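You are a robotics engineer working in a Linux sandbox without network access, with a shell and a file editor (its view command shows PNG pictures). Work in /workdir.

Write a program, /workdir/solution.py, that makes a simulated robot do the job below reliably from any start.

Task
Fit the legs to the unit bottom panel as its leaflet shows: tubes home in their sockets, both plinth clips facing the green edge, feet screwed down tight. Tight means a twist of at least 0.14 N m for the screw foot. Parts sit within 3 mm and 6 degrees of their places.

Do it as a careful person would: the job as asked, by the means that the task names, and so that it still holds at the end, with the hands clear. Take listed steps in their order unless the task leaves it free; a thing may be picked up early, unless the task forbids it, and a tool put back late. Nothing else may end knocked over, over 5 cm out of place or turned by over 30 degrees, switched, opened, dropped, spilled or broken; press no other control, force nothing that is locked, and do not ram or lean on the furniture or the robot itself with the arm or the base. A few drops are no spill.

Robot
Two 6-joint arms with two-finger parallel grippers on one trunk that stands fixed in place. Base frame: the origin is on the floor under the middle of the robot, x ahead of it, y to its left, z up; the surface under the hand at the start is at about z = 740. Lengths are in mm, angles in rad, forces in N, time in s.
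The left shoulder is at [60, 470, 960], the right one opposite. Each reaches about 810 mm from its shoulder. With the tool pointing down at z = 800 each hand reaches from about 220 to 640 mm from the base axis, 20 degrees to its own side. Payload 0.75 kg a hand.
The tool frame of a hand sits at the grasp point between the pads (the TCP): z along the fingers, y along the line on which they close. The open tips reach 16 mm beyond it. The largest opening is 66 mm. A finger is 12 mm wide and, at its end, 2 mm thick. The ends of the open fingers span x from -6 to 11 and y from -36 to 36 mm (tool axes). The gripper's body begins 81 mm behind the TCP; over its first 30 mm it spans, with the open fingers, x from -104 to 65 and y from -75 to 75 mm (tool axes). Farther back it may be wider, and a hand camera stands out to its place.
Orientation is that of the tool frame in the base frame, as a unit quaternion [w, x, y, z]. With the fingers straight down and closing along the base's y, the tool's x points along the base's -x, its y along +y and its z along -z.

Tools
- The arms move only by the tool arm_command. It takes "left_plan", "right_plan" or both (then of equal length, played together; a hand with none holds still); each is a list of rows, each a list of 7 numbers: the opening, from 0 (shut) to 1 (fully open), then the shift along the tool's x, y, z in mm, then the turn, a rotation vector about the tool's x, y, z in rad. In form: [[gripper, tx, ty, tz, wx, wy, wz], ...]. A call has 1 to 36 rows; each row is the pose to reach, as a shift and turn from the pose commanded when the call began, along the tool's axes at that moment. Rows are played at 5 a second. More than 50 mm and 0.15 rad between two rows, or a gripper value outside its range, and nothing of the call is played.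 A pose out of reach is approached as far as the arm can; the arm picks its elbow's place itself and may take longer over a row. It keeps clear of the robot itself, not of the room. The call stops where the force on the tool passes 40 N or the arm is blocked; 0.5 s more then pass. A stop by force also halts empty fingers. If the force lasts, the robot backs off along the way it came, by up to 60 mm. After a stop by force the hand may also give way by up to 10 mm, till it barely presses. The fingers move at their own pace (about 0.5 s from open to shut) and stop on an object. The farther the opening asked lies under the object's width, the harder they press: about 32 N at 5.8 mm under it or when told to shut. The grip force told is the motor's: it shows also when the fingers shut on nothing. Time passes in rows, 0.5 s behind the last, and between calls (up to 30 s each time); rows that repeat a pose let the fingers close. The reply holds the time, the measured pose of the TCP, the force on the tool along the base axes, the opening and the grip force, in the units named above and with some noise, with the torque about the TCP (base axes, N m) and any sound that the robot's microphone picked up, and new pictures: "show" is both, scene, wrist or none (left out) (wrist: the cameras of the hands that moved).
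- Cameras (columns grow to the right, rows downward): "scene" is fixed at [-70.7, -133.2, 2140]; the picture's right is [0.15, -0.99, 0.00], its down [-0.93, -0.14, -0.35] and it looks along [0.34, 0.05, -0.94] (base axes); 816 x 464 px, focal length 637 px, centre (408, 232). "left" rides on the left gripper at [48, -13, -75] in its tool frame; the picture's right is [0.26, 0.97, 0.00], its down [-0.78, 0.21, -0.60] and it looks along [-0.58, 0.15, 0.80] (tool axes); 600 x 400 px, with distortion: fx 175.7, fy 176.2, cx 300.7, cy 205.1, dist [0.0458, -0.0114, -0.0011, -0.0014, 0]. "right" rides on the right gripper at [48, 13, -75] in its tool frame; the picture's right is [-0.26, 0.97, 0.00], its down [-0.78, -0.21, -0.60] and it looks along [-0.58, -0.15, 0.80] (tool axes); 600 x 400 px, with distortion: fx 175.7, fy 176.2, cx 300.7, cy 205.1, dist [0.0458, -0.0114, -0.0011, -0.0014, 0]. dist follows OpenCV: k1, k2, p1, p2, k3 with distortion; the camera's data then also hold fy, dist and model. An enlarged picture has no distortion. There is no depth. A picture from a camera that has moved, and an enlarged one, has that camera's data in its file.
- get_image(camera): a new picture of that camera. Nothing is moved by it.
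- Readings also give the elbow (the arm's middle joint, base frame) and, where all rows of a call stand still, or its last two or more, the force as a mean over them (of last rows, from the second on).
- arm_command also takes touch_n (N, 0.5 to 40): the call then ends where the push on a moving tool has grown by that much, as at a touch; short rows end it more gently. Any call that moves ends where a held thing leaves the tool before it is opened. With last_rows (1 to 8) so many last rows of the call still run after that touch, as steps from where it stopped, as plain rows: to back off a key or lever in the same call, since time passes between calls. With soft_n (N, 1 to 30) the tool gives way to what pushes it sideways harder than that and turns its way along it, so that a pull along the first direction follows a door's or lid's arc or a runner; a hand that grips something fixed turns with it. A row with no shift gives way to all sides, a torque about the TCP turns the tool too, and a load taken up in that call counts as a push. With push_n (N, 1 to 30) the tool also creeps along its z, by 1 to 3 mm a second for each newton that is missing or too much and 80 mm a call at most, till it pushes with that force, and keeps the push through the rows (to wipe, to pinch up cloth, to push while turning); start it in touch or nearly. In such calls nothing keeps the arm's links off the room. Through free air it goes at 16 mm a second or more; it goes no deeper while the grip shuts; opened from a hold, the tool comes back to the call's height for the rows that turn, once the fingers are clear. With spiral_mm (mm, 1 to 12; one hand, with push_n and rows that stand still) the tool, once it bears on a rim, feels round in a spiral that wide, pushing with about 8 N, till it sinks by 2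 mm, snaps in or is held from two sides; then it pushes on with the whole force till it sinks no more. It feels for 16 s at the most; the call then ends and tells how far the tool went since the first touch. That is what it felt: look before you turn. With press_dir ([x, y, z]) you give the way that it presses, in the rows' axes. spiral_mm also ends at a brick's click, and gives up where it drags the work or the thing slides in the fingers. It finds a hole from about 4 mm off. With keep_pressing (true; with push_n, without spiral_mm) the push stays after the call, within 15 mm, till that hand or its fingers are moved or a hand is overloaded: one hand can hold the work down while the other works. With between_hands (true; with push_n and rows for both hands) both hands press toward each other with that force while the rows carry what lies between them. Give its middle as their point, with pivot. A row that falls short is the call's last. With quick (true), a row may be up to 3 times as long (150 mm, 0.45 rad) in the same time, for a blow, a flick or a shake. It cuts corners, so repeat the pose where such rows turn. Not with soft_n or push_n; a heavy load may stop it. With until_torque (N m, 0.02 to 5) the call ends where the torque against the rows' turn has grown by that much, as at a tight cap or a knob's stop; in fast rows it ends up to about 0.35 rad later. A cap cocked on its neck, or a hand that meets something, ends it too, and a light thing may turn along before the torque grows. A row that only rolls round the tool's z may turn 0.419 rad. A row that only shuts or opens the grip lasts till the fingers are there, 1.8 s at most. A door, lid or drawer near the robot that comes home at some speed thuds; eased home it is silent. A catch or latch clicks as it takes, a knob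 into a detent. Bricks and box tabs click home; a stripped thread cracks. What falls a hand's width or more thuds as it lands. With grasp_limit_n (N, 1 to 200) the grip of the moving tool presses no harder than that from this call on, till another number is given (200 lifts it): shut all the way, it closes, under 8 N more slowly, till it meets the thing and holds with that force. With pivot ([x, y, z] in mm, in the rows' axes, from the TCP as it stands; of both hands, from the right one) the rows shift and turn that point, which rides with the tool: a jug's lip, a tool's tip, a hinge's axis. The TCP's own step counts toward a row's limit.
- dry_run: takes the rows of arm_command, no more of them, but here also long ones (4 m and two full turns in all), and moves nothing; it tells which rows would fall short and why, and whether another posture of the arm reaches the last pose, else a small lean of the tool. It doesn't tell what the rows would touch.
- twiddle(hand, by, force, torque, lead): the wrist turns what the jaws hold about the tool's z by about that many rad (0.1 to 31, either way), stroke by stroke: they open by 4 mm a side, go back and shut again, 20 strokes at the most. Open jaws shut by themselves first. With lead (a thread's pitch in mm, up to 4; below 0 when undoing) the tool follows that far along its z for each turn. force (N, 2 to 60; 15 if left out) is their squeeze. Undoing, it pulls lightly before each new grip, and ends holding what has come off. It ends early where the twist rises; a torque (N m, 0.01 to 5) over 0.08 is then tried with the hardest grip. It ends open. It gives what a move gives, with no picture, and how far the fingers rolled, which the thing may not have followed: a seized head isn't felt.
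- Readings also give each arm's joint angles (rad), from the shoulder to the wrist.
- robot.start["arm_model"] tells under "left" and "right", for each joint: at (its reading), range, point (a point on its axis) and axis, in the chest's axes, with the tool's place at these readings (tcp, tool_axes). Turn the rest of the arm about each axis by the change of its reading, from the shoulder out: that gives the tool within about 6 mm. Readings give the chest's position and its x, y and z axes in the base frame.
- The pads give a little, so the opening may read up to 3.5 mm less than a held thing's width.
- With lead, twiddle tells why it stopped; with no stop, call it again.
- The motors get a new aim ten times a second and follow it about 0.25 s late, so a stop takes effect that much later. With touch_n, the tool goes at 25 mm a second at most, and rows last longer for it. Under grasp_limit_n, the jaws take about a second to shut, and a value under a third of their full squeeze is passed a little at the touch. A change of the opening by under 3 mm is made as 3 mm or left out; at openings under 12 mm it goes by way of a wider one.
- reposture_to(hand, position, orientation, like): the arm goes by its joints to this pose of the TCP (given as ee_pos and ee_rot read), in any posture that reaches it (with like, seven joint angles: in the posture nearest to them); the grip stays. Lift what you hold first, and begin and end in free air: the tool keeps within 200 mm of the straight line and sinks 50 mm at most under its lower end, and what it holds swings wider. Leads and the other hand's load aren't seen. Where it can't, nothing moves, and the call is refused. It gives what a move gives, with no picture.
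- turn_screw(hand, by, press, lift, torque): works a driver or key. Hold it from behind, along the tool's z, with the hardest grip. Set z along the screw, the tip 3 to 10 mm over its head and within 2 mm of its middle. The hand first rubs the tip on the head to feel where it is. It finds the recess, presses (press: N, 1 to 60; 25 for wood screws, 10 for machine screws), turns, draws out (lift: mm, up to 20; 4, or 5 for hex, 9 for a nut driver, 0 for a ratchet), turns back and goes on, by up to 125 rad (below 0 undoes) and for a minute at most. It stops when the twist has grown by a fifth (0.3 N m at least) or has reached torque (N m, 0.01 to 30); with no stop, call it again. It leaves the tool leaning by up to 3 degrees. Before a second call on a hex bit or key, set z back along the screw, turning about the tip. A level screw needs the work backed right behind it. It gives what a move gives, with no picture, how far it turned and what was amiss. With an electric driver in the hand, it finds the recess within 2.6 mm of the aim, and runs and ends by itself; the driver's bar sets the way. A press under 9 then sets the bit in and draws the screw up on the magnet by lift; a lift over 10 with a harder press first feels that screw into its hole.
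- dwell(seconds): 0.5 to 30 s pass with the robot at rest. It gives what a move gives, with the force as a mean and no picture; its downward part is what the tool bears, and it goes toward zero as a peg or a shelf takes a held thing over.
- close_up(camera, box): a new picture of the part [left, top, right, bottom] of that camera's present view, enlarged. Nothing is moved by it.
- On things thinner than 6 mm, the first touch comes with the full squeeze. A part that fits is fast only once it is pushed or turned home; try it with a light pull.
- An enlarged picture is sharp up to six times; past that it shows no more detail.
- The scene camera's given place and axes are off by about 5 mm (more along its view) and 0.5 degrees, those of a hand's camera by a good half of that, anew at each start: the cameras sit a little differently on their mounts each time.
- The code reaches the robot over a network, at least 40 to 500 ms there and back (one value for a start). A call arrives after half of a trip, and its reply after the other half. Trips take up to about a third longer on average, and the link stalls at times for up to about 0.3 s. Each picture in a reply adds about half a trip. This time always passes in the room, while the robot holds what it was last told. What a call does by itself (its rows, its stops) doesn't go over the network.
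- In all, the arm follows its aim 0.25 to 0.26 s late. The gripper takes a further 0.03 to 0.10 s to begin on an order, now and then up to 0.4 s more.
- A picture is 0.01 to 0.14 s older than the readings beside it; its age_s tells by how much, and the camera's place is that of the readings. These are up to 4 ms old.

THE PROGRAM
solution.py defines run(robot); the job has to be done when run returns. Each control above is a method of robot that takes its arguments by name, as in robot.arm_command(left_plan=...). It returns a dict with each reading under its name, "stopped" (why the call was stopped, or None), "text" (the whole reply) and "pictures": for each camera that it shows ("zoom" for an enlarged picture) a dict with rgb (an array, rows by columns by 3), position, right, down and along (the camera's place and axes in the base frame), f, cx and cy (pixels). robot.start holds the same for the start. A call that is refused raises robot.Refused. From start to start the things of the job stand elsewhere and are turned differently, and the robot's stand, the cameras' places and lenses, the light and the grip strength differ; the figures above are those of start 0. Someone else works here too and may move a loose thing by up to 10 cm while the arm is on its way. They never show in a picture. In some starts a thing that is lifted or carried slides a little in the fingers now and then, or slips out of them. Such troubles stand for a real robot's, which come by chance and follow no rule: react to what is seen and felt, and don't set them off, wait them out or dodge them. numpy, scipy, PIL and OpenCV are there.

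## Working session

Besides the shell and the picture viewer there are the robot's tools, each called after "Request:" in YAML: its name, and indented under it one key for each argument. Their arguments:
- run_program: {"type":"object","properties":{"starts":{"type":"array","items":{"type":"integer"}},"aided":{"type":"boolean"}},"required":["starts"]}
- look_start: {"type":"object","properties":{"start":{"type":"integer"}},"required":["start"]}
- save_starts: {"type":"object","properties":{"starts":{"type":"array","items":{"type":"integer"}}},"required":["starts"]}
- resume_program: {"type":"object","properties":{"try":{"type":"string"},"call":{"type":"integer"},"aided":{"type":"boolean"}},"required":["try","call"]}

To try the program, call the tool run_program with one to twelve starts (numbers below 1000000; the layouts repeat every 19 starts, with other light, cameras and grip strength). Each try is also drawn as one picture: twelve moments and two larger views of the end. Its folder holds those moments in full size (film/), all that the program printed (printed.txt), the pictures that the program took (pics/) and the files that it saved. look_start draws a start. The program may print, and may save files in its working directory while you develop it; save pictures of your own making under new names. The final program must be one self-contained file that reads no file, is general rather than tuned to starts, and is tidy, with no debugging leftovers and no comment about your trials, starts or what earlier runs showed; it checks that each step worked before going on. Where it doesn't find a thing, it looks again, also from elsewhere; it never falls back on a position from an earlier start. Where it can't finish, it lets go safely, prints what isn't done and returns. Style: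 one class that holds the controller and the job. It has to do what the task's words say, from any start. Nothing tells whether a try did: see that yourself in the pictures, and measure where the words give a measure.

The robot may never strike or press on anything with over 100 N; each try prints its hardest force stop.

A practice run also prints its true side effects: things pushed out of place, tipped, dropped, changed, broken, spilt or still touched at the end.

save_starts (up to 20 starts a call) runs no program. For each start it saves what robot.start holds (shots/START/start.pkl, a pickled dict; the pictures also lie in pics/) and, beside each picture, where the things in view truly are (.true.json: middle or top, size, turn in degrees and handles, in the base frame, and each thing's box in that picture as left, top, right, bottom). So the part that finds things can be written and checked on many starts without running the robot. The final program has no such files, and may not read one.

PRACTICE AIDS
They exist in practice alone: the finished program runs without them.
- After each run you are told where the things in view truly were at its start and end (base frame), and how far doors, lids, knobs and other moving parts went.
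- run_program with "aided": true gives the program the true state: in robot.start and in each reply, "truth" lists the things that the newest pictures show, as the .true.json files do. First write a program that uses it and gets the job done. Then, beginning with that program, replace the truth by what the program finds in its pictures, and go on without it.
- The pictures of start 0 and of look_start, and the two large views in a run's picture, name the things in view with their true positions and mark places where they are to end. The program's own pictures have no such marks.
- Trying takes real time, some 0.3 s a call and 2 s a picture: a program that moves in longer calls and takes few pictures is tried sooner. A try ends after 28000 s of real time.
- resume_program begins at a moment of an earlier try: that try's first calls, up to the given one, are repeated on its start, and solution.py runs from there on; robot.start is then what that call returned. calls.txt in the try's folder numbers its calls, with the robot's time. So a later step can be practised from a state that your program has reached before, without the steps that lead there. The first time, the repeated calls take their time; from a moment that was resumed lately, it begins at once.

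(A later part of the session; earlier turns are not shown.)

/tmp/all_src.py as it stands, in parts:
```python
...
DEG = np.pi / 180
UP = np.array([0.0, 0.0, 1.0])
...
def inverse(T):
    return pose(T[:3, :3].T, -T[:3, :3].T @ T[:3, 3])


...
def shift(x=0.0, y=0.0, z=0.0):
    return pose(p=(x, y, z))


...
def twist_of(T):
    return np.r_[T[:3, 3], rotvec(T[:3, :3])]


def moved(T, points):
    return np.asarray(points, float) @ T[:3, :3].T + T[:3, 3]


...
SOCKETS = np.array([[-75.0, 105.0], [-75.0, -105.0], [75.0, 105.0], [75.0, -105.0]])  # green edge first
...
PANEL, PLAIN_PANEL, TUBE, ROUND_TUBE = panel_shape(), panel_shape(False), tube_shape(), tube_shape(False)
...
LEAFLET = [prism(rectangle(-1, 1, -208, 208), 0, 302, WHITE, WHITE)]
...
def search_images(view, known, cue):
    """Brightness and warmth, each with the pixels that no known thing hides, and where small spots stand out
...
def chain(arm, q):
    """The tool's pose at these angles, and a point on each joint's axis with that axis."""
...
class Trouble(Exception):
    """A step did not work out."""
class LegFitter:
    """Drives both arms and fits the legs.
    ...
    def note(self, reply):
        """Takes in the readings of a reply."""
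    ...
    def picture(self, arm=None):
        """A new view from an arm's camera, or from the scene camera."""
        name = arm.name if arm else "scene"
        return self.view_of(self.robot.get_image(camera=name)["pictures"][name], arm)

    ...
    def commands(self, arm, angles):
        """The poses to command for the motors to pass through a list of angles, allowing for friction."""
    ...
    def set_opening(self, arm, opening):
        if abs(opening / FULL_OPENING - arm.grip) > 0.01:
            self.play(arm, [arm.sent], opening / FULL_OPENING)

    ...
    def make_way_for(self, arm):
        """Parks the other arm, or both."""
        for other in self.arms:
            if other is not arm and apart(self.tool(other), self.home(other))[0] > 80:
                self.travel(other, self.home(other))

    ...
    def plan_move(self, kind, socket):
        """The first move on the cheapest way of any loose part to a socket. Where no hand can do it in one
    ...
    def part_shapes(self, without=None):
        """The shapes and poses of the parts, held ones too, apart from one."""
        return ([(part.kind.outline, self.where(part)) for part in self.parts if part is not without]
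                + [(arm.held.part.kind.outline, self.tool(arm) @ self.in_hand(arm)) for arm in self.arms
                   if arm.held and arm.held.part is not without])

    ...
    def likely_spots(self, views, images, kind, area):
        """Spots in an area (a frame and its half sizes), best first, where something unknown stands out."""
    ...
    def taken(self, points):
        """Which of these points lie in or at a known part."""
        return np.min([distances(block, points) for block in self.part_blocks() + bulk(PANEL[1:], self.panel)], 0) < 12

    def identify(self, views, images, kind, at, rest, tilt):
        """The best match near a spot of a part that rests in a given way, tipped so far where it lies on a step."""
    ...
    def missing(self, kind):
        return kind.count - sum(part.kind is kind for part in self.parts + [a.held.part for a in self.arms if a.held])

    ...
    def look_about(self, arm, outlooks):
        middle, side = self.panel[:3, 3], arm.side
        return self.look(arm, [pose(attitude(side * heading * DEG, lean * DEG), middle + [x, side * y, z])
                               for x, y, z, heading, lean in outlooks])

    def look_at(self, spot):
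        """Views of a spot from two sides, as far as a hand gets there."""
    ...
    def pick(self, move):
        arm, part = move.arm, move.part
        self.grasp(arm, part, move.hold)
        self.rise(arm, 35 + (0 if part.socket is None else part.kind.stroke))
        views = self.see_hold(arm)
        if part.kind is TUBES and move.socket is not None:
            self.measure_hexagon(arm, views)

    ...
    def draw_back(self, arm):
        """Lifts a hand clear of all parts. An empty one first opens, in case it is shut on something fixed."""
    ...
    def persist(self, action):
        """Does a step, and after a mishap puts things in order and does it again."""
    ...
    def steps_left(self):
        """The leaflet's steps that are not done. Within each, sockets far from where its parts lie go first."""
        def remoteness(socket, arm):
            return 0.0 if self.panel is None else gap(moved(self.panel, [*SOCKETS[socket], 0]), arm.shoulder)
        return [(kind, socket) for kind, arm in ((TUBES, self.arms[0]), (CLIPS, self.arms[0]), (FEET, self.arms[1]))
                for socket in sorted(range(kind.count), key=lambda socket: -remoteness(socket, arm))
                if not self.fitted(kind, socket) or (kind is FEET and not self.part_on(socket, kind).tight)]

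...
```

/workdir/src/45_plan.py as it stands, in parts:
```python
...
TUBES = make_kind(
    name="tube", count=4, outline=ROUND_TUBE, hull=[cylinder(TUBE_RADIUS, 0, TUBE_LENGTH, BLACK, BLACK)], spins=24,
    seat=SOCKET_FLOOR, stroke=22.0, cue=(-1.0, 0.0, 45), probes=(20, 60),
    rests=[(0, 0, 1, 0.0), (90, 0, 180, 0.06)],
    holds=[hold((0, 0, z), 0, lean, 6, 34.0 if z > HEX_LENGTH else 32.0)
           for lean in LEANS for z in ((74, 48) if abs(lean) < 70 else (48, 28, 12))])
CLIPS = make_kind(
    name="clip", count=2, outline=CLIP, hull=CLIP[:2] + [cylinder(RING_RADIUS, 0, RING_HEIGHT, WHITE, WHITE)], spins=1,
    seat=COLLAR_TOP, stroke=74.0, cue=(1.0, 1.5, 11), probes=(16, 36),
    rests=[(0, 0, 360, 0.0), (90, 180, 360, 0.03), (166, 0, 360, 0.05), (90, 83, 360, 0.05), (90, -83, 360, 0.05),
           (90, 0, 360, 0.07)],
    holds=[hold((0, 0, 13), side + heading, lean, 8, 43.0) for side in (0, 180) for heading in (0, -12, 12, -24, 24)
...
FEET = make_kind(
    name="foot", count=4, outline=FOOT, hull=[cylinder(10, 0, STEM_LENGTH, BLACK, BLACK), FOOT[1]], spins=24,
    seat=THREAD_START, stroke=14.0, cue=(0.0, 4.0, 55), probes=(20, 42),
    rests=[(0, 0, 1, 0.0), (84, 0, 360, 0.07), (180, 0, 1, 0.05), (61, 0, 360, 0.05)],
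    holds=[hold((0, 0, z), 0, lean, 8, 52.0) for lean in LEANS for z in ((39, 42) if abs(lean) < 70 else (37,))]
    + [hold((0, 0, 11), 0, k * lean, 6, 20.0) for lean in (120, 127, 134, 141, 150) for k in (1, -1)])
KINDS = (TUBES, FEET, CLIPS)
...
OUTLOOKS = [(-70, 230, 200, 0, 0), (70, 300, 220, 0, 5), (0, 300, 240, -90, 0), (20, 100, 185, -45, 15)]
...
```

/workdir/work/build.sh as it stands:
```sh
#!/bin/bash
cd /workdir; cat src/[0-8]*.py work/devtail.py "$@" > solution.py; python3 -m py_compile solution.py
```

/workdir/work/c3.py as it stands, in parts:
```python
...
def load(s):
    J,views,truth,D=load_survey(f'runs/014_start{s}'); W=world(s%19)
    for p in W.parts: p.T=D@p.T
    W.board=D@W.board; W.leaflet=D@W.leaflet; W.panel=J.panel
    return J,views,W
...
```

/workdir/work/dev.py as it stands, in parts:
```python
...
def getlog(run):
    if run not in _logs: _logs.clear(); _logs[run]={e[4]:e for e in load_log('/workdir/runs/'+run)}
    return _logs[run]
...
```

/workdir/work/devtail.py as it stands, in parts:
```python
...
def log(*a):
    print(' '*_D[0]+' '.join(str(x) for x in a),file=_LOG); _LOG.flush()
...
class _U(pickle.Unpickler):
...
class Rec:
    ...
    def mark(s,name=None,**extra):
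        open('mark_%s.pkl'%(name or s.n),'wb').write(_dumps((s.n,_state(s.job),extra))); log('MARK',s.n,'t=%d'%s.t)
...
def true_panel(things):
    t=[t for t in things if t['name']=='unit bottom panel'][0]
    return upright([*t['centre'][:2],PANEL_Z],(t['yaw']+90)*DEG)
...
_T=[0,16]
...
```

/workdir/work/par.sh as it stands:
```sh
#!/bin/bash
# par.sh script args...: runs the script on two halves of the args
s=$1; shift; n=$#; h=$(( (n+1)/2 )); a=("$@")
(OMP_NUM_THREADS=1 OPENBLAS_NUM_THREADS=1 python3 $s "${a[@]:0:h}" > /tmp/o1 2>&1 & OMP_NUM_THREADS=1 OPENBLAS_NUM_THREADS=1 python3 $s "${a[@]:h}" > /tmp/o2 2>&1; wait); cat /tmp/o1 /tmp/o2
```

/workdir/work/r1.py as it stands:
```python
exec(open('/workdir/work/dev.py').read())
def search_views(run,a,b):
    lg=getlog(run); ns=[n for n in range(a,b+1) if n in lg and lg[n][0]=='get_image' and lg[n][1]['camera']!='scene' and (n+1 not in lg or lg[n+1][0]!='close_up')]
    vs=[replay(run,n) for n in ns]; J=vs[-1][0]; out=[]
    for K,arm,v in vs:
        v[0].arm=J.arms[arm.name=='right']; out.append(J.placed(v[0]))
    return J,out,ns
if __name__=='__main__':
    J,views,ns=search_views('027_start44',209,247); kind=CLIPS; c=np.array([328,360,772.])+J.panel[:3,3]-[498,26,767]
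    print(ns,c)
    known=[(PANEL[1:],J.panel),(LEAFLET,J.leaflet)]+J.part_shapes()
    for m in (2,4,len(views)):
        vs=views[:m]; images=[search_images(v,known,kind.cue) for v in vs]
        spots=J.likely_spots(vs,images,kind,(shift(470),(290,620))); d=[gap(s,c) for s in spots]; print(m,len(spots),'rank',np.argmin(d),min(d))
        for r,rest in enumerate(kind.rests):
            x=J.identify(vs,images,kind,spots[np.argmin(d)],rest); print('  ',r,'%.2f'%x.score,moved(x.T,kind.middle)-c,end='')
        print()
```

```bash
cd /workdir && cat > work/x8.py <<'E'

def dropper(J,rng):
    """makes the next carry drop the part on its way"""
    def carry(arm,place,spins,height):
        del J.carry
        def follow(arm,angles,**k):
            del J.follow
            rows=J.commands(arm,angles); n=int(rng.integers(0,max(1,int(len(rows)*.75)))); rows=rows[:n+4][:36]
            plan=[[arm.grip if i<n else 1.0,*twist_of(inverse(arm.sent)@T).tolist()] for i,T in enumerate(rows)]
            try: J.note(J.robot.arm_command(**{arm.name+'_plan':plan})); arm.sent=rows[-1] if not J.reply['stopped'] else chain(arm,arm.q)[0]
            except J.robot.Refused: pass
            arm.grip=0; J.set_opening(arm,66); log('DROPPED',arm.held.part.kind.name); raise Trouble('dropped')
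        J.follow=follow
        return J.carry(arm,place,spins,height)
    J.carry=carry
E
cat > work/x9.py <<'E'

def experiment(rb):
    J=LegFitter(rb); rb.job=J; rng=np.random.default_rng(int(abs(rb.start['left_ee_pos'][0])*1000)); J.persist(J.survey); _T[1]=40
    for _ in range(3): J.persist(J.next_step)
    spots=[]; k=J.steps_left()[0][1]
    for kind,s in ((FEET,1),(FEET,2),(CLIPS,1),(CLIPS,0),(TUBES,k)):
        try:
            m=J.plan_move(kind,s); J.pick(m); dropper(J,rng); J.carry(m.arm,J.panel@shift(*SOCKETS[s],kind.seat) if m.T is None else m.T,kind.spins,kind.stroke+20)
        except Exception as e: log('->',repr(e)[:80])
        for k_ in ('carry','follow'): J.__dict__.pop(k_,None)
        for a in J.arms: J.draw_back(a)
        spots+=[(kind.name,p) for p in J.lost]; J.lost=[]
    sets=[]
    for name,p in spots:
        n=rb.n; J.look_at(p); sets.append((name,p,n+1,rb.n))
    for a in J.arms:
        n=rb.n; J.look_about(a,OUTLOOKS); sets.append((a.name,None,n+1,rb.n))
    J.make_way_for(None); J.picture(); rb.mark('sets',sets=sets)
E
work/build.sh work/x8.py work/x9.py
```

```text
(no output)
```

Request:
run_program:
  starts: [0,3,4,6,10,11,14,15,16,18]
  aided: true

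```text
start 0: the program ran to its end; ended at 330 s after 209 calls; force stops 0; side effects: none; picture: runs/028_start0/film.png
truly, at the start (base frame, mm): unit bottom panel middle [425.0, -23.0, 773.0], turned -90.0 degrees; leg tube middle [542.0, 307.0, 797.0], turned 64.0 degrees; leg tube middle [405.0, 202.0, 797.0], turned -90.0 degrees; leg tube middle [409.0, 335.0, 797.0], turned -166.0 degrees; leg tube middle [515.0, 364.0, 797.0], turned 95.0 degrees; plinth clip middle [330.0, 310.0, 765.0], turned -143.0 degrees; plinth clip middle [332.0, 218.0, 765.0], turned -155.0 degrees; screw foot middle [285.0, -290.0, 771.0], turned 4.0 degrees; screw foot middle [415.0, -410.0, 771.0], turned -111.0 degrees; screw foot middle [512.0, -260.0, 771.0], turned 7.0 degrees; screw foot middle [504.0, -403.0, 771.0], turned 79.0 degrees; unit legs kit board middle [415.0, -23.0, 758.0], turned -90.0 degrees; unit legs leaflet middle [682.0, 87.0, 873.0], turned -90.0 degrees
truly, at the end (base frame, mm): unit bottom panel middle [425.0, -23.0, 773.0], turned -90.0 degrees; leg tube middle [500.0, 82.0, 823.0], turned 90.0 degrees; leg tube middle [501.0, -127.0, 823.0], turned -90.0 degrees; leg tube middle [425.0, 381.0, 766.0], turned -180.0 degrees; leg tube middle [351.0, -129.0, 823.0], turned 90.0 degrees; plinth clip middle [338.0, 300.0, 765.0], turned -140.0 degrees; plinth clip middle [333.0, 216.0, 765.0], turned -155.0 degrees; screw foot middle [285.0, -290.0, 771.0], turned 4.0 degrees; screw foot middle [415.0, -409.0, 771.0], turned -112.0 degrees; screw foot middle [512.0, -260.0, 771.0], turned 7.0 degrees; screw foot middle [503.0, -402.0, 771.0], turned 79.0 degrees; brown mailer right inner wall middle [403.0, 709.0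, 741.0], turned to 0.0 degrees (shut 90.0, open 0.0); wax tin middle [530.0, 635.0, 749.0], turned -90.0 degrees; brown mailer right front ear middle [317.0, 785.0, 741.0], turned to -0.0 degrees (shut 90.0, open 0.0); yellow carton middle [565.0, 715.0, 749.0], turned -84.0 degrees; brown mailer right back ear middle [489.0, 785.0, 741.0], turned to 0.0 degrees (shut 90.0, open 0.0)
truly, parts that move: brown mailer right inner wall turns from 90 (shut) to 0 (open) degrees: 0 at the start, 0 to 0 on the way, 0 at the end; brown mailer right wall top turns from 90 (shut) to 0 (open) degrees: 0 at the start, 0 to 0 on the way, 0 at the end; brown mailer right front ear turns from 90 (shut) to 0 (open) degrees: -0 at the start, -0 to -0 on the way, -0 at the end; brown mailer right outer wall turns from 90 (shut) to 0 (open) degrees: -0 at the start, -0 to -0 on the way, -0 at the end; brown mailer right back ear turns from 90 (shut) to 0 (open) degrees: 0 at the start, 0 to 0 on the way, 0 at the end

start 3: the program ran to its end; ended at 343 s after 211 calls; force stops 0; side effects: none; picture: runs/028_start3/film.png
truly, at the start (base frame, mm): unit bottom panel middle [430.0, -5.0, 773.0], turned -91.0 degrees; leg tube middle [293.0, 369.0, 797.0], turned 106.0 degrees; leg tube middle [413.0, 220.0, 797.0], turned -91.0 degrees; leg tube middle [356.0, 291.0, 797.0], turned -138.0 degrees; plinth clip middle [371.0, 391.0, 765.0], turned 99.0 degrees; plinth clip middle [287.0, 197.0, 765.0], turned 74.0 degrees; screw foot middle [320.0, -401.0, 771.0], turned -82.0 degrees; screw foot middle [533.0, -232.0, 771.0], turned -110.0 degrees; screw foot middle [392.0, -362.0, 772.0], turned 100.0 degrees; screw foot middle [528.0, -362.0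, 771.0], turned -113.0 degrees; unit legs kit board middle [421.0, -5.0, 758.0], turned -91.0 degrees; unit legs leaflet middle [699.0, 7.0, 873.0], turned -90.0 degrees
truly, at the end (base frame, mm): unit bottom panel middle [430.0, -5.0, 773.0], turned -91.0 degrees; leg tube middle [335.0, 442.0, 761.0], turned -91.0 degrees; leg tube middle [505.0, -111.0, 823.0], turned -91.0 degrees; leg tube middle [355.0, -110.0, 823.0], turned 28.0 degrees; leg tube middle [507.0, 99.0, 823.0], turned -91.0 degrees; plinth clip middle [391.0, 258.0, 781.0], turned -4.0 degrees; plinth clip middle [287.0, 198.0, 765.0], turned 74.0 degrees; screw foot middle [494.0, -554.0, 759.0], turned -46.0 degrees; screw foot middle [533.0, -232.0, 771.0], turned -110.0 degrees; screw foot middle [392.0, -362.0, 772.0], turned 101.0 degrees; screw foot middle [528.0, -362.0, 771.0], turned -114.0 degrees; brown mailer right inner wall middle [403.0, 709.0, 741.0], turned to 0.0 degrees (shut 90.0, open 0.0); brown mailer right wall top middle [403.0, 742.0, 741.0], turned to 0.0 degrees (shut 90.0, open 0.0); wax tin middle [530.0, 635.0, 749.0], turned -90.0 degrees; brown mailer right front ear middle [317.0, 785.0, 741.0], turned to -0.0 degrees (shut 90.0, open 0.0); brown mailer right outer wall middle [403.0, 776.0, 741.0], turned to -0.0 degrees (shut 90.0, open 0.0)
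truly, parts that move: brown mailer right inner wall turns from 90 (shut) to 0 (open) degrees: 0 at the start, 0 to 0 on the way, 0 at the end; brown mailer right wall top turns from 90 (shut) to 0 (open) degrees: 0 at the start, 0 to 0 on the way, 0 at the end; brown mailer right front ear turns from 90 (shut) to 0 (open) degrees: -0 at the start, -0 to -0 on the way, -0 at the end; brown mailer right outer wall turns from 90 (shut) to 0 (open) degrees: -0 at the start, -0 to -0 on the way, -0 at the end; brown mailer right back ear turns from 90 (shut) to 0 (open) degrees: 0 at the start, 0 to 0 on the way, 0 at the end

start 4: the program ran to its end; ended at 345 s after 211 calls; force stops 0; side effects: none; picture: runs/028_start4/film.png
truly, at the start (base frame, mm): unit bottom panel middle [380.0, 24.0, 773.0], turned 87.0 degrees; leg tube middle [437.0, 220.0, 797.0], turned 93.0 degrees; leg tube middle [511.0, 246.0, 797.0], turned -120.0 degrees; leg tube middle [522.0, 362.0, 797.0], turned 76.0 degrees; leg tube middle [249.0, 375.0, 797.0], turned 128.0 degrees; plinth clip middle [428.0, 429.0, 765.0], turned 141.0 degrees; plinth clip middle [295.0, 305.0, 765.0], turned -74.0 degrees; screw foot middle [316.0, -173.0, 773.0], turned -91.0 degrees; screw foot middle [301.0, -315.0, 771.0], turned -108.0 degrees; screw foot middle [500.0, -254.0, 771.0], turned -115.0 degrees; screw foot middle [390.0, -306.0, 772.0], turned -177.0 degrees; unit legs kit board middle [380.0, 51.0, 758.0], turned -91.0 degrees
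truly, at the end (base frame, mm): unit bottom panel middle [380.0, 24.0, 773.0], turned 87.0 degrees; leg tube middle [460.0, 125.0, 823.0], turned 87.0 degrees; leg tube middle [299.0, -76.0, 823.0], turned -94.0 degrees; leg tube middle [449.0, -85.0, 823.0], turned 87.0 degrees; leg tube middle [248.0, 370.0, 797.0], turned 129.0 degrees; plinth clip middle [470.0, 354.0, 781.0], turned 125.0 degrees; plinth clip middle [336.0, 202.0, 772.0], turned -6.0 degrees; screw foot middle [316.0, -173.0, 773.0], turned -91.0 degrees; screw foot middle [306.0, -331.0, 768.0], turned -96.0 degrees; screw foot middle [497.0, -252.0, 771.0], turned -115.0 degrees; screw foot middle [390.0, -306.0, 772.0], turned -177.0 degrees; wax tin middle [480.0, 685.0, 749.0], turned -90.0 degrees; brown mailer right inner wall middle [353.0, 759.0, 741.0], turned to 0.0 degrees (shut 90.0, open 0.0); brown mailer right wall top middle [353.0, 792.0, 741.0], turned to 0.0 degrees (shut 90.0, open 0.0); brown mailer right outer wall middle [353.0, 826.0, 741.0], turned to -0.0 degrees (shut 90.0, open 0.0); brown mailer right front ear middle [267.0, 835.0, 741.0], turned to -0.0 degrees (shut 90.0, open 0.0)
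truly, parts that move: brown mailer right inner wall turns from 90 (shut) to 0 (open) degrees: 0 at the start, 0 to 0 on the way, 0 at the end; brown mailer right wall top turns from 90 (shut) to 0 (open) degrees: 0 at the start, 0 to 0 on the way, 0 at the end; brown mailer right outer wall turns from 90 (shut) to 0 (open) degrees: -0 at the start, -0 to -0 on the way, -0 at the end; brown mailer right front ear turns from 90 (shut) to 0 (open) degrees: -0 at the start, -0 to -0 on the way, -0 at the end; brown mailer right back ear turns from 90 (shut) to 0 (open) degrees: 0 at the start, 0 to 0 on the way, 0 at the end

start 6: the program ran to its end; ended at 341 s after 218 calls; force stops 0; side effects: none; picture: runs/028_start6/film.png
truly, at the start (base frame, mm): unit bottom panel middle [498.0, 26.0, 773.0], turned -90.0 degrees; leg tube middle [562.0, 250.0, 797.0], turned -117.0 degrees; leg tube middle [616.0, 332.0, 797.0], turned 82.0 degrees; leg tube middle [440.0, 407.0, 797.0], turned 162.0 degrees; leg tube middle [343.0, 404.0, 797.0], turned -102.0 degrees; plinth clip middle [354.0, 336.0, 765.0], turned -149.0 degrees; plinth clip middle [384.0, 246.0, 765.0], turned -90.0 degrees; screw foot middle [594.0, -269.0, 771.0], turned 121.0 degrees; screw foot middle [443.0, -378.0, 771.0], turned 5.0 degrees; screw foot middle [593.0, -183.0, 771.0], turned 90.0 degrees; screw foot middle [355.0, -345.0, 771.0], turned -12.0 degrees; unit legs kit board middle [489.0, 26.0, 758.0], turned -90.0 degrees
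truly, at the end (base frame, mm): unit bottom panel middle [498.0, 26.0, 773.0], turned -90.0 degrees; leg tube middle [574.0, 131.0, 823.0], turned -90.0 degrees; leg tube middle [423.0, -79.0, 823.0], turned 91.0 degrees; leg tube middle [573.0, -79.0, 823.0], turned 151.0 degrees; leg tube middle [524.0, 253.0, 782.0], turned -127.0 degrees; plinth clip middle [412.0, 282.0, 778.0], turned 123.0 degrees; plinth clip middle [388.0, 244.0, 765.0], turned -90.0 degrees; screw foot middle [594.0, -269.0, 771.0], turned 121.0 degrees; screw foot middle [451.0, -263.0, 796.0], turned 31.0 degrees; screw foot middle [593.0, -183.0, 771.0], turned 90.0 degrees; screw foot middle [354.0, -348.0, 771.0], turned -12.0 degrees; brown mailer right inner wall middle [453.0, 759.0, 741.0], turned to 0.0 degrees (shut 90.0, open 0.0); brown mailer right wall top middle [453.0, 792.0, 741.0], turned to 0.0 degrees (shut 90.0, open 0.0); wax tin middle [580.0, 685.0, 749.0], turned -90.0 degrees; brown mailer right front ear middle [367.0, 835.0, 741.0], turned to -0.0 degrees (shut 90.0, open 0.0)
truly, parts that move: brown mailer right inner wall turns from 90 (shut) to 0 (open) degrees: 0 at the start, 0 to 0 on the way, 0 at the end; brown mailer right wall top turns from 90 (shut) to 0 (open) degrees: 0 at the start, 0 to 0 on the way, 0 at the end; brown mailer right front ear turns from 90 (shut) to 0 (open) degrees: -0 at the start, -0 to -0 on the way, -0 at the end; brown mailer right back ear turns from 90 (shut) to 0 (open) degrees: 0 at the start, 0 to 0 on the way, 0 at the end

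start 10: the program ran to its end; ended at 418 s after 211 calls; force stops 0; side effects: none; picture: runs/028_start10/film.png
truly, at the start (base frame, mm): unit bottom panel middle [496.0, -43.0, 773.0], turned -91.0 degrees; leg tube middle [389.0, 252.0, 797.0], turned 13.0 degrees; leg tube middle [349.0, 166.0, 797.0], turned -85.0 degrees; leg tube middle [520.0, 334.0, 797.0], turned -35.0 degrees; leg tube middle [450.0, 357.0, 797.0], turned -89.0 degrees; plinth clip middle [382.0, 368.0, 765.0], turned -33.0 degrees; plinth clip middle [600.0, 317.0, 765.0], turned 160.0 degrees; screw foot middle [352.0, -403.0, 771.0], turned 179.0 degrees; screw foot middle [350.0, -270.0, 771.0], turned -108.0 degrees; screw foot middle [453.0, -437.0, 771.0], turned -161.0 degrees; screw foot middle [606.0, -358.0, 771.0], turned 63.0 degrees; unit legs kit board middle [487.0, -43.0, 758.0], turned -91.0 degrees; unit legs leaflet middle [775.0, -131.0, 873.0], turned -86.0 degrees
truly, at the end (base frame, mm): unit bottom panel middle [496.0, -43.0, 773.0], turned -91.0 degrees; leg tube middle [428.0, 148.0, 774.0], turned -4.0 degrees; leg tube middle [569.0, -150.0, 823.0], turned -91.0 degrees; leg tube middle [574.0, 60.0, 823.0], turned 28.0 degrees; leg tube middle [420.0, -146.0, 823.0], turned -92.0 degrees; plinth clip middle [380.0, 366.0, 765.0], turned -34.0 degrees; plinth clip middle [601.0, 309.0, 765.0], turned 161.0 degrees; screw foot middle [352.0, -403.0, 771.0], turned 179.0 degrees; screw foot middle [350.0, -270.0, 771.0], turned -107.0 degrees; screw foot middle [611.0, -286.0, 768.0], turned 40.0 degrees; screw foot middle [606.0, -358.0, 771.0], turned 62.0 degrees; brown mailer right inner wall middle [453.0, 659.0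, 741.0], turned to 0.0 degrees (shut 90.0, open 0.0); brown mailer right outer wall middle [453.0, 726.0, 741.0], turned to -0.0 degrees (shut 90.0, open 0.0); wax tin middle [580.0, 585.0, 749.0], turned -90.0 degrees; brown mailer right back ear middle [539.0, 735.0, 741.0], turned to 0.0 degrees (shut 90.0, open 0.0); brown mailer front wall middle [366.0, 845.0, 741.0], turned to 0.0 degrees (shut 90.0, open 0.0)
truly, parts that move: brown mailer right inner wall turns from 90 (shut) to 0 (open) degrees: 0 at the start, 0 to 0 on the way, 0 at the end; brown mailer right front ear turns from 90 (shut) to 0 (open) degrees: -0 at the start, -0 to -0 on the way, -0 at the end; brown mailer right wall top turns from 90 (shut) to 0 (open) degrees: 0 at the start, 0 to 0 on the way, 0 at the end; brown mailer right outer wall turns from 90 (shut) to 0 (open) degrees: -0 at the start, -0 to -0 on the way, -0 at the end; brown mailer front wall turns from 90 (shut) to 0 (open) degrees: 0 at the start, 0 to 0 on the way, 0 at the end; brown mailer right back ear turns from 90 (shut) to 0 (open) degrees: 0 at the start, 0 to 0 on the way, 0 at the end; brown mailer right lid wing turns from 90 (shut) to 0 (open) degrees: 0 at the start, 0 to 0 on the way, 0 at the end

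start 11: the program ran to its end; ended at 459 s after 222 calls; force stops 0; side effects: none; picture: runs/028_start11/film.png
truly, at the start (base frame, mm): unit bottom panel middle [499.0, -36.0, 773.0], turned -91.0 degrees; leg tube middle [535.0, 326.0, 797.0], turned 102.0 degrees; leg tube middle [641.0, 289.0, 797.0], turned 65.0 degrees; leg tube middle [358.0, 365.0, 797.0], turned -64.0 degrees; leg tube middle [427.0, 372.0, 797.0], turned -116.0 degrees; plinth clip middle [365.0, 292.0, 765.0], turned -178.0 degrees; plinth clip middle [376.0, 175.0, 765.0], turned 22.0 degrees; screw foot middle [369.0, -277.0, 771.0], turned 68.0 degrees; screw foot middle [355.0, -362.0, 771.0], turned 58.0 degrees; screw foot middle [572.0, -247.0, 772.0], turned 8.0 degrees; screw foot middle [589.0, -410.0, 771.0], turned -120.0 degrees; unit legs kit board middle [490.0, -36.0, 758.0], turned -91.0 degrees
truly, at the end (base frame, mm): unit bottom panel middle [499.0, -36.0, 773.0], turned -91.0 degrees; leg tube middle [573.0, -142.0, 823.0], turned 88.0 degrees; leg tube middle [473.0, 162.0, 782.0], turned 18.0 degrees; leg tube middle [576.0, 68.0, 823.0], turned -31.0 degrees; leg tube middle [423.0, -140.0, 823.0], turned -92.0 degrees; plinth clip middle [389.0, 257.0, 765.0], turned -163.0 degrees; plinth clip middle [378.0, 174.0, 765.0], turned 23.0 degrees; screw foot middle [359.0, -243.0, 768.0], turned 80.0 degrees; screw foot middle [355.0, -362.0, 771.0], turned 58.0 degrees; screw foot middle [572.0, -247.0, 772.0], turned 8.0 degrees; screw foot middle [463.0, -87.0, 786.0], turned -119.0 degrees; brown mailer right inner wall middle [453.0, 659.0, 741.0], turned to 0.0 degrees (shut 90.0, open 0.0); brown mailer right wall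 top middle [453.0, 692.0, 741.0], turned to 0.0 degrees (shut 90.0, open 0.0); brown mailer right outer wall middle [453.0, 726.0, 741.0], turned to -0.0 degrees (shut 90.0, open 0.0); wax tin middle [580.0, 585.0, 749.0], turned -90.0 degrees; brown mailer right back ear middle [539.0, 735.0, 741.0], turned to 0.0 degrees (shut 90.0, open 0.0)
truly, parts that move: brown mailer right inner wall turns from 90 (shut) to 0 (open) degrees: 0 at the start, 0 to 0 on the way, 0 at the end; brown mailer right front ear turns from 90 (shut) to 0 (open) degrees: -0 at the start, -0 to -0 on the way, -0 at the end; brown mailer right wall top turns from 90 (shut) to 0 (open) degrees: 0 at the start, 0 to 0 on the way, 0 at the end; brown mailer right outer wall turns from 90 (shut) to 0 (open) degrees: -0 at the start, -0 to -0 on the way, -0 at the end; brown mailer right back ear turns from 90 (shut) to 0 (open) degrees: 0 at the start, 0 to 0 on the way, 0 at the end

start 14: the program ran to its end; ended at 347 s after 196 calls; force stops 0; side effects: none; picture: runs/028_start14/film.png
truly, at the start (base frame, mm): unit bottom panel middle [371.0, 75.0, 773.0], turned 1.0 degrees; leg tube middle [358.0, 243.0, 797.0], turned 49.0 degrees; leg tube middle [508.0, 377.0, 797.0], turned 162.0 degrees; leg tube middle [375.0, 438.0, 797.0], turned -67.0 degrees; leg tube middle [294.0, 398.0, 797.0], turned 79.0 degrees; plinth clip middle [278.0, 316.0, 765.0], turned -128.0 degrees; plinth clip middle [277.0, 472.0, 765.0], turned 138.0 degrees; screw foot middle [502.0, -245.0, 771.0], turned -29.0 degrees; screw foot middle [419.0, -324.0, 771.0], turned 164.0 degrees; screw foot middle [281.0, -263.0, 772.0], turned 53.0 degrees; screw foot middle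 [488.0, -141.0, 771.0], turned -16.0 degrees; unit legs kit board middle [372.0, 85.0, 758.0], turned -88.0 degrees; unit legs leaflet middle [666.0, 189.0, 873.0], turned -89.0 degrees
truly, at the end (base frame, mm): unit bottom panel middle [371.0, 75.0, 773.0], turned 1.0 degrees; leg tube middle [475.0, 151.0, 823.0], turned 60.0 degrees; leg tube middle [477.0, 1.0, 823.0], turned -179.0 degrees; leg tube middle [267.0, -1.0, 823.0], turned -60.0 degrees; leg tube middle [234.0, 302.0, 766.0], turned -70.0 degrees; plinth clip middle [383.0, 253.0, 764.0], turned 92.0 degrees; plinth clip middle [468.0, 228.0, 767.0], turned 33.0 degrees; screw foot middle [502.0, -245.0, 771.0], turned -29.0 degrees; screw foot middle [433.0, -284.0, 768.0], turned 169.0 degrees; screw foot middle [281.0, -263.0, 772.0], turned 53.0 degrees; screw foot middle [377.0, -82.0, 771.0], turned -110.0 degrees; wax tin middle [480.0, 735.0, 749.0], turned -90.0 degrees; brown mailer right inner wall middle [353.0, 809.0, 741.0], turned to 0.0 degrees (shut 90.0, open 0.0); brown mailer right wall top middle [353.0, 842.0, 741.0], turned to 0.0 degrees (shut 90.0, open 0.0)
truly, parts that move: brown mailer right inner wall turns from 90 (shut) to 0 (open) degrees: 0 at the start, 0 to 0 on the way, 0 at the end; brown mailer right wall top turns from 90 (shut) to 0 (open) degrees: 0 at the start, 0 to 0 on the way, 0 at the end

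start 15: the program ran to its end; ended at 373 s after 208 calls; force stops 0; side effects: none; picture: runs/028_start15/film.png
truly, at the start (base frame, mm): unit bottom panel middle [483.0, 99.0, 773.0], turned -89.0 degrees; leg tube middle [555.0, 470.0, 797.0], turned 82.0 degrees; leg tube middle [599.0, 285.0, 797.0], turned -176.0 degrees; leg tube middle [475.0, 469.0, 797.0], turned 127.0 degrees; leg tube middle [546.0, 325.0, 797.0], turned -89.0 degrees; plinth clip middle [363.0, 495.0, 765.0], turned 115.0 degrees; plinth clip middle [347.0, 354.0, 765.0], turned -113.0 degrees; screw foot middle [347.0, -232.0, 771.0], turned -13.0 degrees; screw foot middle [472.0, -291.0, 771.0], turned 155.0 degrees; screw foot middle [568.0, -97.0, 771.0], turned 81.0 degrees; screw foot middle [559.0, -216.0, 773.0], turned -5.0 degrees; unit legs kit board middle [474.0, 99.0, 758.0], turned -89.0 degrees
truly, at the end (base frame, mm): unit bottom panel middle [483.0, 99.0, 773.0], turned -89.0 degrees; leg tube middle [558.0, 205.0, 823.0], turned 90.0 degrees; leg tube middle [599.0, 286.0, 797.0], turned -176.0 degrees; leg tube middle [561.0, -5.0, 823.0], turned 150.0 degrees; leg tube middle [410.0, -7.0, 823.0], turned -149.0 degrees; plinth clip middle [319.0, 483.0, 765.0], turned 104.0 degrees; plinth clip middle [357.0, 344.0, 765.0], turned -111.0 degrees; screw foot middle [356.0, -207.0, 768.0], turned -43.0 degrees; screw foot middle [472.0, -291.0, 771.0], turned 155.0 degrees; screw foot middle [568.0, -97.0, 771.0], turned 81.0 degrees; screw foot middle [559.0, -216.0, 773.0], turned -5.0 degrees
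truly, parts that move: brown mailer right inner wall turns from 90 (shut) to 0 (open) degrees: 0 at the start, 0 to 0 on the way, 0 at the end; brown mailer right wall top turns from 90 (shut) to 0 (open) degrees: 0 at the start, 0 to 0 on the way, 0 at the end; brown mailer right outer wall turns from 90 (shut) to 0 (open) degrees: -0 at the start, -0 to -0 on the way, -0 at the end; brown mailer right front ear turns from 90 (shut) to 0 (open) degrees: -0 at the start, -0 to -0 on the way, -0 at the end

start 16: the program ran to its end; ended at 362 s after 206 calls; force stops 0; side effects: none; picture: runs/028_start16/film.png
truly, at the start (base frame, mm): unit bottom panel middle [492.0, 84.0, 773.0], turned -91.0 degrees; leg tube middle [409.0, 369.0, 797.0], turned 123.0 degrees; leg tube middle [475.0, 309.0, 797.0], turned -91.0 degrees; leg tube middle [362.0, 459.0, 797.0], turned -115.0 degrees; leg tube middle [435.0, 435.0, 797.0], turned 148.0 degrees; plinth clip middle [549.0, 477.0, 765.0], turned 62.0 degrees; plinth clip middle [380.0, 306.0, 765.0], turned -91.0 degrees; screw foot middle [420.0, -140.0, 773.0], turned -91.0 degrees; screw foot middle [346.0, -159.0, 771.0], turned 55.0 degrees; screw foot middle [595.0, -232.0, 771.0], turned -146.0 degrees; screw foot middle [349.0, -301.0, 771.0], turned -72.0 degrees; unit legs kit board middle [483.0, 84.0, 758.0], turned -91.0 degrees
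truly, at the end (base frame, mm): unit bottom panel middle [492.0, 84.0, 773.0], turned -91.0 degrees; leg tube middle [417.0, -20.0, 823.0], turned 29.0 degrees; leg tube middle [567.0, -22.0, 823.0], turned -90.0 degrees; leg tube middle [363.0, 459.0, 797.0], turned -116.0 degrees; leg tube middle [569.0, 188.0, 823.0], turned -151.0 degrees; plinth clip middle [568.0, 374.0, 781.0], turned 30.0 degrees; plinth clip middle [387.0, 288.0, 765.0], turned -90.0 degrees; screw foot middle [420.0, -140.0, 773.0], turned -91.0 degrees; screw foot middle [334.0, -219.0, 763.0], turned 120.0 degrees; screw foot middle [595.0, -232.0, 771.0], turned -146.0 degrees; screw foot middle [351.0, -302.0, 771.0], turned -72.0 degrees; brown mailer right inner wall middle [453.0, 759.0, 741.0], turned to 0.0 degrees (shut 90.0, open 0.0); brown mailer right wall top middle [453.0, 792.0, 741.0], turned to 0.0 degrees (shut 90.0, open 0.0); wax tin middle [580.0, 685.0, 749.0], turned -90.0 degrees
truly, parts that move: brown mailer right inner wall turns from 90 (shut) to 0 (open) degrees: 0 at the start, 0 to 0 on the way, 0 at the end; brown mailer right wall top turns from 90 (shut) to 0 (open) degrees: 0 at the start, 0 to 0 on the way, 0 at the end; brown mailer right front ear turns from 90 (shut) to 0 (open) degrees: -0 at the start, -0 to -0 on the way, -0 at the end; brown mailer right outer wall turns from 90 (shut) to 0 (open) degrees: -0 at the start, -0 to -0 on the way, -0 at the end; brown mailer right back ear turns from 90 (shut) to 0 (open) degrees: 0 at the start, 0 to 0 on the way, 0 at the end

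start 18: the program ran to its end; ended at 370 s after 234 calls; force stops 0; side effects: plinth foot1 on the floor; picture: runs/028_start18/film.png
truly, at the start (base frame, mm): unit bottom panel middle [486.0, 97.0, 773.0], turned -91.0 degrees; leg tube middle [609.0, 281.0, 797.0], turned 14.0 degrees; leg tube middle [373.0, 456.0, 797.0], turned 62.0 degrees; leg tube middle [562.0, 455.0, 797.0], turned 67.0 degrees; leg tube middle [453.0, 460.0, 797.0], turned -16.0 degrees; plinth clip middle [625.0, 439.0, 765.0], turned -173.0 degrees; plinth clip middle [352.0, 379.0, 765.0], turned -146.0 degrees; screw foot middle [411.0, -126.0, 773.0], turned -91.0 degrees; screw foot middle [336.0, -225.0, 771.0], turned 148.0 degrees; screw foot middle [511.0, -128.0, 773.0], turned -91.0 degrees; screw foot middle [588.0, -168.0, 771.0], turned -56.0 degrees; unit legs kit board middle [477.0, 98.0, 758.0], turned -91.0 degrees; unit legs leaflet middle [761.0, -40.0, 873.0], turned -92.0 degrees; wax tin middle [580.0, 685.0, 749.0], turned -90.0 degrees
truly, at the end (base frame, mm): unit bottom panel middle [486.0, 97.0, 773.0], turned -91.0 degrees; leg tube middle [564.0, 200.0, 823.0], turned 31.0 degrees; leg tube middle [410.0, 321.0, 766.0], turned -5.0 degrees; leg tube middle [409.0, -6.0, 823.0], turned -32.0 degrees; leg tube middle [559.0, -9.0, 823.0], turned -32.0 degrees; plinth clip middle [625.0, 438.0, 765.0], turned -173.0 degrees; plinth clip middle [367.0, 347.0, 765.0], turned -143.0 degrees; screw foot middle [442.0, -71.0, 781.0], turned 48.0 degrees; screw foot middle [511.0, -128.0, 773.0], turned -91.0 degrees; screw foot middle [588.0, -168.0, 771.0], turned -56.0 degrees; brown mailer right inner wall middle [453.0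, 759.0, 741.0], turned to 0.0 degrees (shut 90.0, open 0.0); brown mailer right wall top middle [453.0, 792.0, 741.0], turned to 0.0 degrees (shut 90.0, open 0.0); brown mailer right front ear middle [367.0, 835.0, 741.0], turned to -0.0 degrees (shut 90.0, open 0.0)
truly, parts that move: brown mailer right inner wall turns from 90 (shut) to 0 (open) degrees: 0 at the start, 0 to 0 on the way, 0 at the end; brown mailer right wall top turns from 90 (shut) to 0 (open) degrees: 0 at the start, 0 to 0 on the way, 0 at the end; brown mailer right front ear turns from 90 (shut) to 0 (open) degrees: -0 at the start, -0 to -0 on the way, -0 at the end; brown mailer right outer wall turns from 90 (shut) to 0 (open) degrees: -0 at the start, -0 to -0 on the way, -0 at the end; brown mailer right lid wing turns from 90 (shut) to 0 (open) degrees: 0 at the start, 0 to 0 on the way, 0 at the end; brown mailer right back ear turns from 90 (shut) to 0 (open) degrees: 0 at the start, 0 to 0 on the way, 0 at the end
```

```bash
cd /workdir; sed -n '/^def make_view/,/^def project/p' src/30_vision.py; python3 - <<'E'
exec(open('/workdir/work/dev.py').read())
out={}
for r in sorted(glob.glob('runs/028_*')):
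    run=r[5:]; lg=getlog(run); th=[lg[n][2]['truth'] for n in sorted(lg) if lg[n][0]=='get_image'][-1]
    out[run]=th
    print(run[9:],[(t['name'].split()[1],*map(int,t['centre']),t['tilt']) for t in th if t['name'] in('leg tube','plinth clip','screw foot') and t['tilt']>8])
pickle.dump(out,open('work/drop_truth.pkl','wb'))
E
```

```text
def make_view(picture):
    """A picture with its lens, its pose, and its brightness, warmth and greenness as channels."""
    rgb = picture["rgb"].astype(np.float32) / 255
    light = cv2.GaussianBlur(rgb.mean(2), (0, 0), 0.6)
    r, g, b = cv2.split(cv2.GaussianBlur(rgb, (0, 0), 0.9))
    warmth, greenness = (r - b) / (r + b + 0.25), (2 * g - r - b) / (r + b + 0.25)
    told = pose(orthonormal(np.array([picture[k] for k in ("right", "down", "along")]).T), picture["position"])
    return Record(rgb=rgb, tones=np.dstack([light, warmth, greenness]), told=told, T=told,
                  f=np.array([picture["f"], picture.get("fy", picture["f"])]),
                  centre=np.array([picture["cx"], picture["cy"]]), size=np.array(rgb.shape[1::-1]),
                  dist=np.array(picture["dist"]) if "dist" in picture else None, screens=[])


def project(view, points):
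0 [('tube', 425, 381, 766, 90)]
10 [('tube', 428, 148, 774, 101), ('foot', 611, -286, 768, 61)]
11 [('tube', 473, 162, 782, 90), ('foot', 359, -243, 768, 61), ('foot', 463, -87, 786, 61)]
14 [('tube', 234, 302, 766, 90), ('clip', 383, 253, 764, 151), ('clip', 468, 228, 767, 175), ('foot', 433, -284, 768, 61), ('foot', 377, -82, 771, 180)]
15 [('foot', 356, -207, 768, 61)]
16 [('foot', 334, -219, 763, 78)]
18 [('tube', 410, 321, 766, 90), ('foot', 442, -71, 781, 148)]
3 [('tube', 335, 442, 761, 95), ('foot', 494, -554, 759, 61)]
4 [('clip', 336, 202, 772, 90), ('foot', 306, -331, 768, 61)]
6 [('tube', 524, 253, 782, 90), ('clip', 412, 282, 778, 39), ('foot', 451, -263, 796, 61)]
```

```bash
cd /workdir && cat > work/r4.py <<'E'
exec(open('/workdir/work/r1.py').read().split("if __name__")[0])
NAMES=dict(tube='leg tube',clip='plinth clip',foot='screw foot')
def dropset(run):
    k,d,extra=_U(open('/workdir/runs/%s/mark_sets.pkl'%run,'rb')).load(); sets=extra['sets']
    J,views,ns=search_views(run,sets[0][2],sets[-1][3]); th=pickle.load(open('/workdir/work/drop_truth.pkl','rb'))[run]
    D=J.panel[:3,3]-true_panel(th)[:3,3]; tag=[[s[0] for s in sets if s[2]<=n<=s[3]][0] for n in ns]
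    return J,views,tag,[dict(t,c=np.array(t['centre'])+D) for t in th if t['name'] in NAMES.values()]
def label(th,kind,T):
    c=moved(T,kind.middle); tilt=np.arccos(np.clip(T[2,2],-1,1))/DEG
    t=min([t for t in th if t['name']==NAMES[kind.name]],key=lambda t:np.linalg.norm(t['c']-c)); d=np.linalg.norm(t['c']-c)
    dt=abs(tilt-t['tilt']) if kind is not TUBES else min(abs(tilt-t['tilt']),abs(180-tilt-t['tilt']))
    return d,dt,(*map(int,t['centre']),t['tilt'])
if __name__=='__main__':
  for s in sys.argv[1:]:
    run='028_start'+s; J,views,tag,th=dropset(run); out=[]
    for kind in filter(J.missing,KINDS):
        vs=[v for v,t in zip(views,tag) if t in (kind.name,'right' if kind is FEET else 'left')]
        known=[(PANEL[1:],J.panel),(LEAFLET,J.leaflet)]+J.part_shapes(); images=[search_images(v,known,kind.cue) for v in vs]
        spots=[at for at in J.likely_spots(vs,images,kind,(shift(470),(290,620))) if not J.taken(at+15*UP)][:8+3*J.missing(kind)]
        for i,at in enumerate(spots):
            for tilt in (0,17,34) if i<6 else (0,):
                for r,rest in enumerate(kind.rests):
                    x=J.identify(vs,images,kind,at,rest,tilt*DEG)
                    if x.score: out.append(dict(kind=kind.name,spot=i,rest=r,tilt=tilt,score=x.score,sweep=x.sweep,share=x.found.share,pres=x.found.presence,seen=x.found.seen,T=x.T,label=label(th,kind,x.T)))
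    pickle.dump(out,open('/tmp/cand_%s.pkl'%s,'wb'))
E
cat > work/r5.py <<'E'
exec(open('/workdir/work/r4.py').read().rsplit("if __name__",1)[0])
TH=pickle.load(open('/workdir/work/drop_truth.pkl','rb'))
def f(c): return '%.2f sp%d r%d t%d sw%.2f sh%.2f/%d'%(c['score'],c['spot'],c['rest'],c['tilt'],c['sweep'],c['share'],c['seen'])
for run,th in TH.items():
    s=run[9:]; C=pickle.load(open('/tmp/cand_%s.pkl'%s,'rb'))
    for kind in NAMES:
        K=sorted([c for c in C if c['kind']==kind],key=lambda c:-c['score'])
        for t in th:
            if t['name']==NAMES[kind] and t['tilt']>8:
                key=(*map(int,t['centre']),t['tilt']); near=[c for c in K if c['label'][2]==key and c['label'][0]<30]; far=[c for c in K if c['label'][0]>=30]
                print(s,kind,t['tilt'],(f(near[0])+' d%.0f dt%.0f'%near[0]['label'][:2]) if near else 'NONE','| ph',f(far[0]) if far else '')
E
time work/par.sh work/r4.py 0 3 4 6 10 11 14 15 16 18; python3 work/r5.py
```

```text
Still running in the background as job /tmp/bash_jobs.1000/32723f45c378 (pid 11414).
```

```bash
cat /tmp/bash_jobs.1000/32723f45c378/stdout; cat /tmp/bash_jobs.1000/32723f45c378/stderr | tail -5
```

```text
0 tube 90 0.80 sp5 r1 t0 sw0.76 sh0.97/316 d5 dt0 | ph 0.33 sp2 r1 t0 sw0.36 sh0.41/378
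10 tube 101 0.63 sp1 r1 t17 sw0.53 sh0.85/281 d2 dt1 | ph 0.44 sp3 r1 t17 sw0.46 sh0.54/233
10 foot 61 0.69 sp12 r3 t0 sw0.61 sh0.88/420 d3 dt1 | ph 0.27 sp2 r1 t34 sw0.26 sh0.43/524
11 tube 90 0.75 sp7 r1 t0 sw0.70 sh0.92/394 d0 dt0 | ph 0.39 sp1 r1 t17 sw0.44 sh0.46/277
11 foot 61 0.73 sp1 r3 t0 sw0.60 sh0.96/247 d1 dt0 | ph 0.44 sp0 r3 t17 sw0.46 sh0.51/316
11 foot 61 NONE | ph 0.44 sp0 r3 t17 sw0.46 sh0.51/316
14 tube 90 0.67 sp10 r1 t0 sw0.56 sh0.91/195 d1 dt1 | ph 0.42 sp5 r1 t17 sw0.39 sh0.57/357
14 clip 151 0.69 sp1 r2 t17 sw0.56 sh0.92/610 d3 dt1 | ph 0.40 sp2 r5 t34 sw0.42 sh0.51/287
14 clip 175 0.63 sp4 r2 t17 sw0.43 sh0.92/782 d3 dt0 | ph 0.40 sp2 r5 t34 sw0.42 sh0.51/287
14 foot 61 0.71 sp1 r3 t0 sw0.61 sh0.91/390 d2 dt0 | ph 0.43 sp9 r3 t0 sw0.30 sh0.66/354
14 foot 180 0.60 sp0 r2 t0 sw0.50 sh0.79/497 d1 dt0 | ph 0.43 sp9 r3 t0 sw0.30 sh0.66/354
15 foot 61 0.65 sp0 r3 t0 sw0.57 sh0.84/306 d6 dt0 | ph 0.48 sp3 r1 t0 sw0.41 sh0.69/19
16 foot 78 0.56 sp1 r3 t17 sw0.44 sh0.78/398 d3 dt1 | ph 0.41 sp7 r0 t0 sw0.25 sh0.58/377
18 tube 90 0.67 sp5 r1 t17 sw0.59 sh0.87/342 d2 dt0 | ph 0.29 sp8 r0 t0 sw0.27 sh0.31/204
18 foot 148 0.65 sp0 r0 t34 sw0.42 sh0.88/438 d28 dt116 | ph 0.39 sp7 r3 t0 sw0.32 sh0.55/240
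3 tube 95 0.39 sp8 r1 t0 sw0.42 sh0.48/249 d8 dt5 | ph 0.38 sp2 r1 t0 sw0.46 sh0.43/332
3 foot 61 0.36 sp6 r3 t0 sw0.39 sh0.44/160 d6 dt0 | ph 0.42 sp3 r1 t34 sw0.24 sh0.75/142
4 clip 90 0.57 sp3 r3 t0 sw0.46 sh0.79/669 d4 dt0 | ph 0.36 sp4 r0 t34 sw0.38 sh0.33/247
4 foot 61 0.69 sp4 r3 t0 sw0.52 sh0.97/274 d2 dt1 | ph 0.32 sp3 r0 t34 sw0.22 sh0.42/74
6 tube 90 0.68 sp0 r1 t0 sw0.60 sh0.89/429 d3 dt1 | ph 0.44 sp3 r1 t0 sw0.40 sh0.59/287
6 clip 39 0.46 sp2 r0 t0 sw0.39 sh0.53/771 d11 dt38 | ph 0.48 sp5 r1 t0 sw0.47 sh0.54/787
6 foot 61 0.77 sp0 r3 t0 sw0.70 sh0.93/432 d3 dt0 | ph 0.37 sp4 r1 t34 sw0.33 sh0.54/234

real	12m1.558s
user	22m46.108s
sys	0m1.185s
```

```bash
cd /workdir && cat > work/r6.py <<'E'
exec(open('/workdir/work/r4.py').read().rsplit("if __name__",1)[0])
KK=dict(tube=TUBES,clip=CLIPS,foot=FEET); C=[dict(c,run=f) for f in glob.glob('/tmp/cand_*.pkl') for c in pickle.load(open(f,'rb'))]
for i,(sw,sh,n) in enumerate([(0.28,.69,354),(0.35,.70,781),(0.35,.75,560)]): C.append(dict(kind='clip',rest=1,tilt=17,sweep=sw,share=sh,seen=n,label=(0,0,i),run=0))
for sw,sh,n,r in [(.50,.65,213,5),(.41,.61,214,4),(.30,.70,197,3)]: C.append(dict(kind='clip',rest=r,tilt=17,sweep=sw,share=sh,seen=n,label=(99,0,0),run=0))
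for w,k in ((.5,0),(.5,60),(.65,0),(.65,40),(.65,80),(.8,40),(.8,80)):
    s=lambda c:(1-w)*c['sweep']+w*(.35+(c['share']-.35)*c['seen']/(c['seen']+k*(2 if c['kind']=='clip' else 1)))-KK[c['kind']].rests[c['rest']].rarity
    best={}
    for c in C:
        if c['label'][0]<8 and c['label'][1]<15: key=c['run'],c['label'][2]; best[key]=max(best.get(key,0),s(c))
    ph=sorted([s(c) for c in C if c['label'][0]>=30])
    print(w,k,len(best),np.sort(list(best.values()))[:10],'ph',np.array(ph[::-1][:6]))
for c in sorted([c for c in C if c['run']=='/tmp/cand_18.pkl' and c['kind']=='foot'],key=lambda c:-c['score'])[:5]: print('%.2f sp%d r%d t%d sw%.2f sh%.2f/%d'%(c['score'],c['spot'],c['rest'],c['tilt'],c['sweep'],c['share'],c['seen']),np.round(c['label'][:2]))
E
python3 work/r6.py
```

```text
0.5 0 45 [0.36 0.45 0.49 0.52 0.56 0.57 0.6  0.63 0.63 0.63] ph [0.53 0.5  0.49 0.48 0.48 0.48]
0.5 60 45 [0.35 0.41 0.47 0.48 0.53 0.54 0.57 0.58 0.59 0.6 ] ph [0.51 0.47 0.46 0.46 0.45 0.45]
0.65 0 45 [0.37 0.52 0.55 0.58 0.61 0.62 0.64 0.67 0.68 0.68] ph [0.55 0.53 0.52 0.51 0.51 0.51]
0.65 40 45 [0.36 0.48 0.53 0.55 0.59 0.59 0.62 0.64 0.65 0.66] ph [0.53 0.49 0.48 0.47 0.47 0.47]
0.65 80 45 [0.35 0.45 0.51 0.52 0.57 0.57 0.6  0.6  0.62 0.63] ph [0.51 0.48 0.47 0.46 0.45 0.44]
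0.8 40 45 [0.36 0.53 0.57 0.6  0.63 0.63 0.66 0.67 0.69 0.69] ph [0.54 0.52 0.51 0.51 0.51 0.5 ]
0.8 80 45 [0.35 0.49 0.55 0.57 0.6  0.61 0.64 0.64 0.65 0.66] ph [0.52 0.5  0.49 0.49 0.49 0.48]
0.65 sp0 r0 t34 sw0.42 sh0.88/438 [ 28. 116.]
0.58 sp0 r3 t17 sw0.50 sh0.77/414 [22. 96.]
0.57 sp0 r0 t17 sw0.28 sh0.87/458 [ 27. 120.]
0.56 sp0 r3 t0 sw0.51 sh0.72/435 [18. 87.]
0.55 sp0 r1 t34 sw0.51 sh0.73/379 [14. 98.]
```

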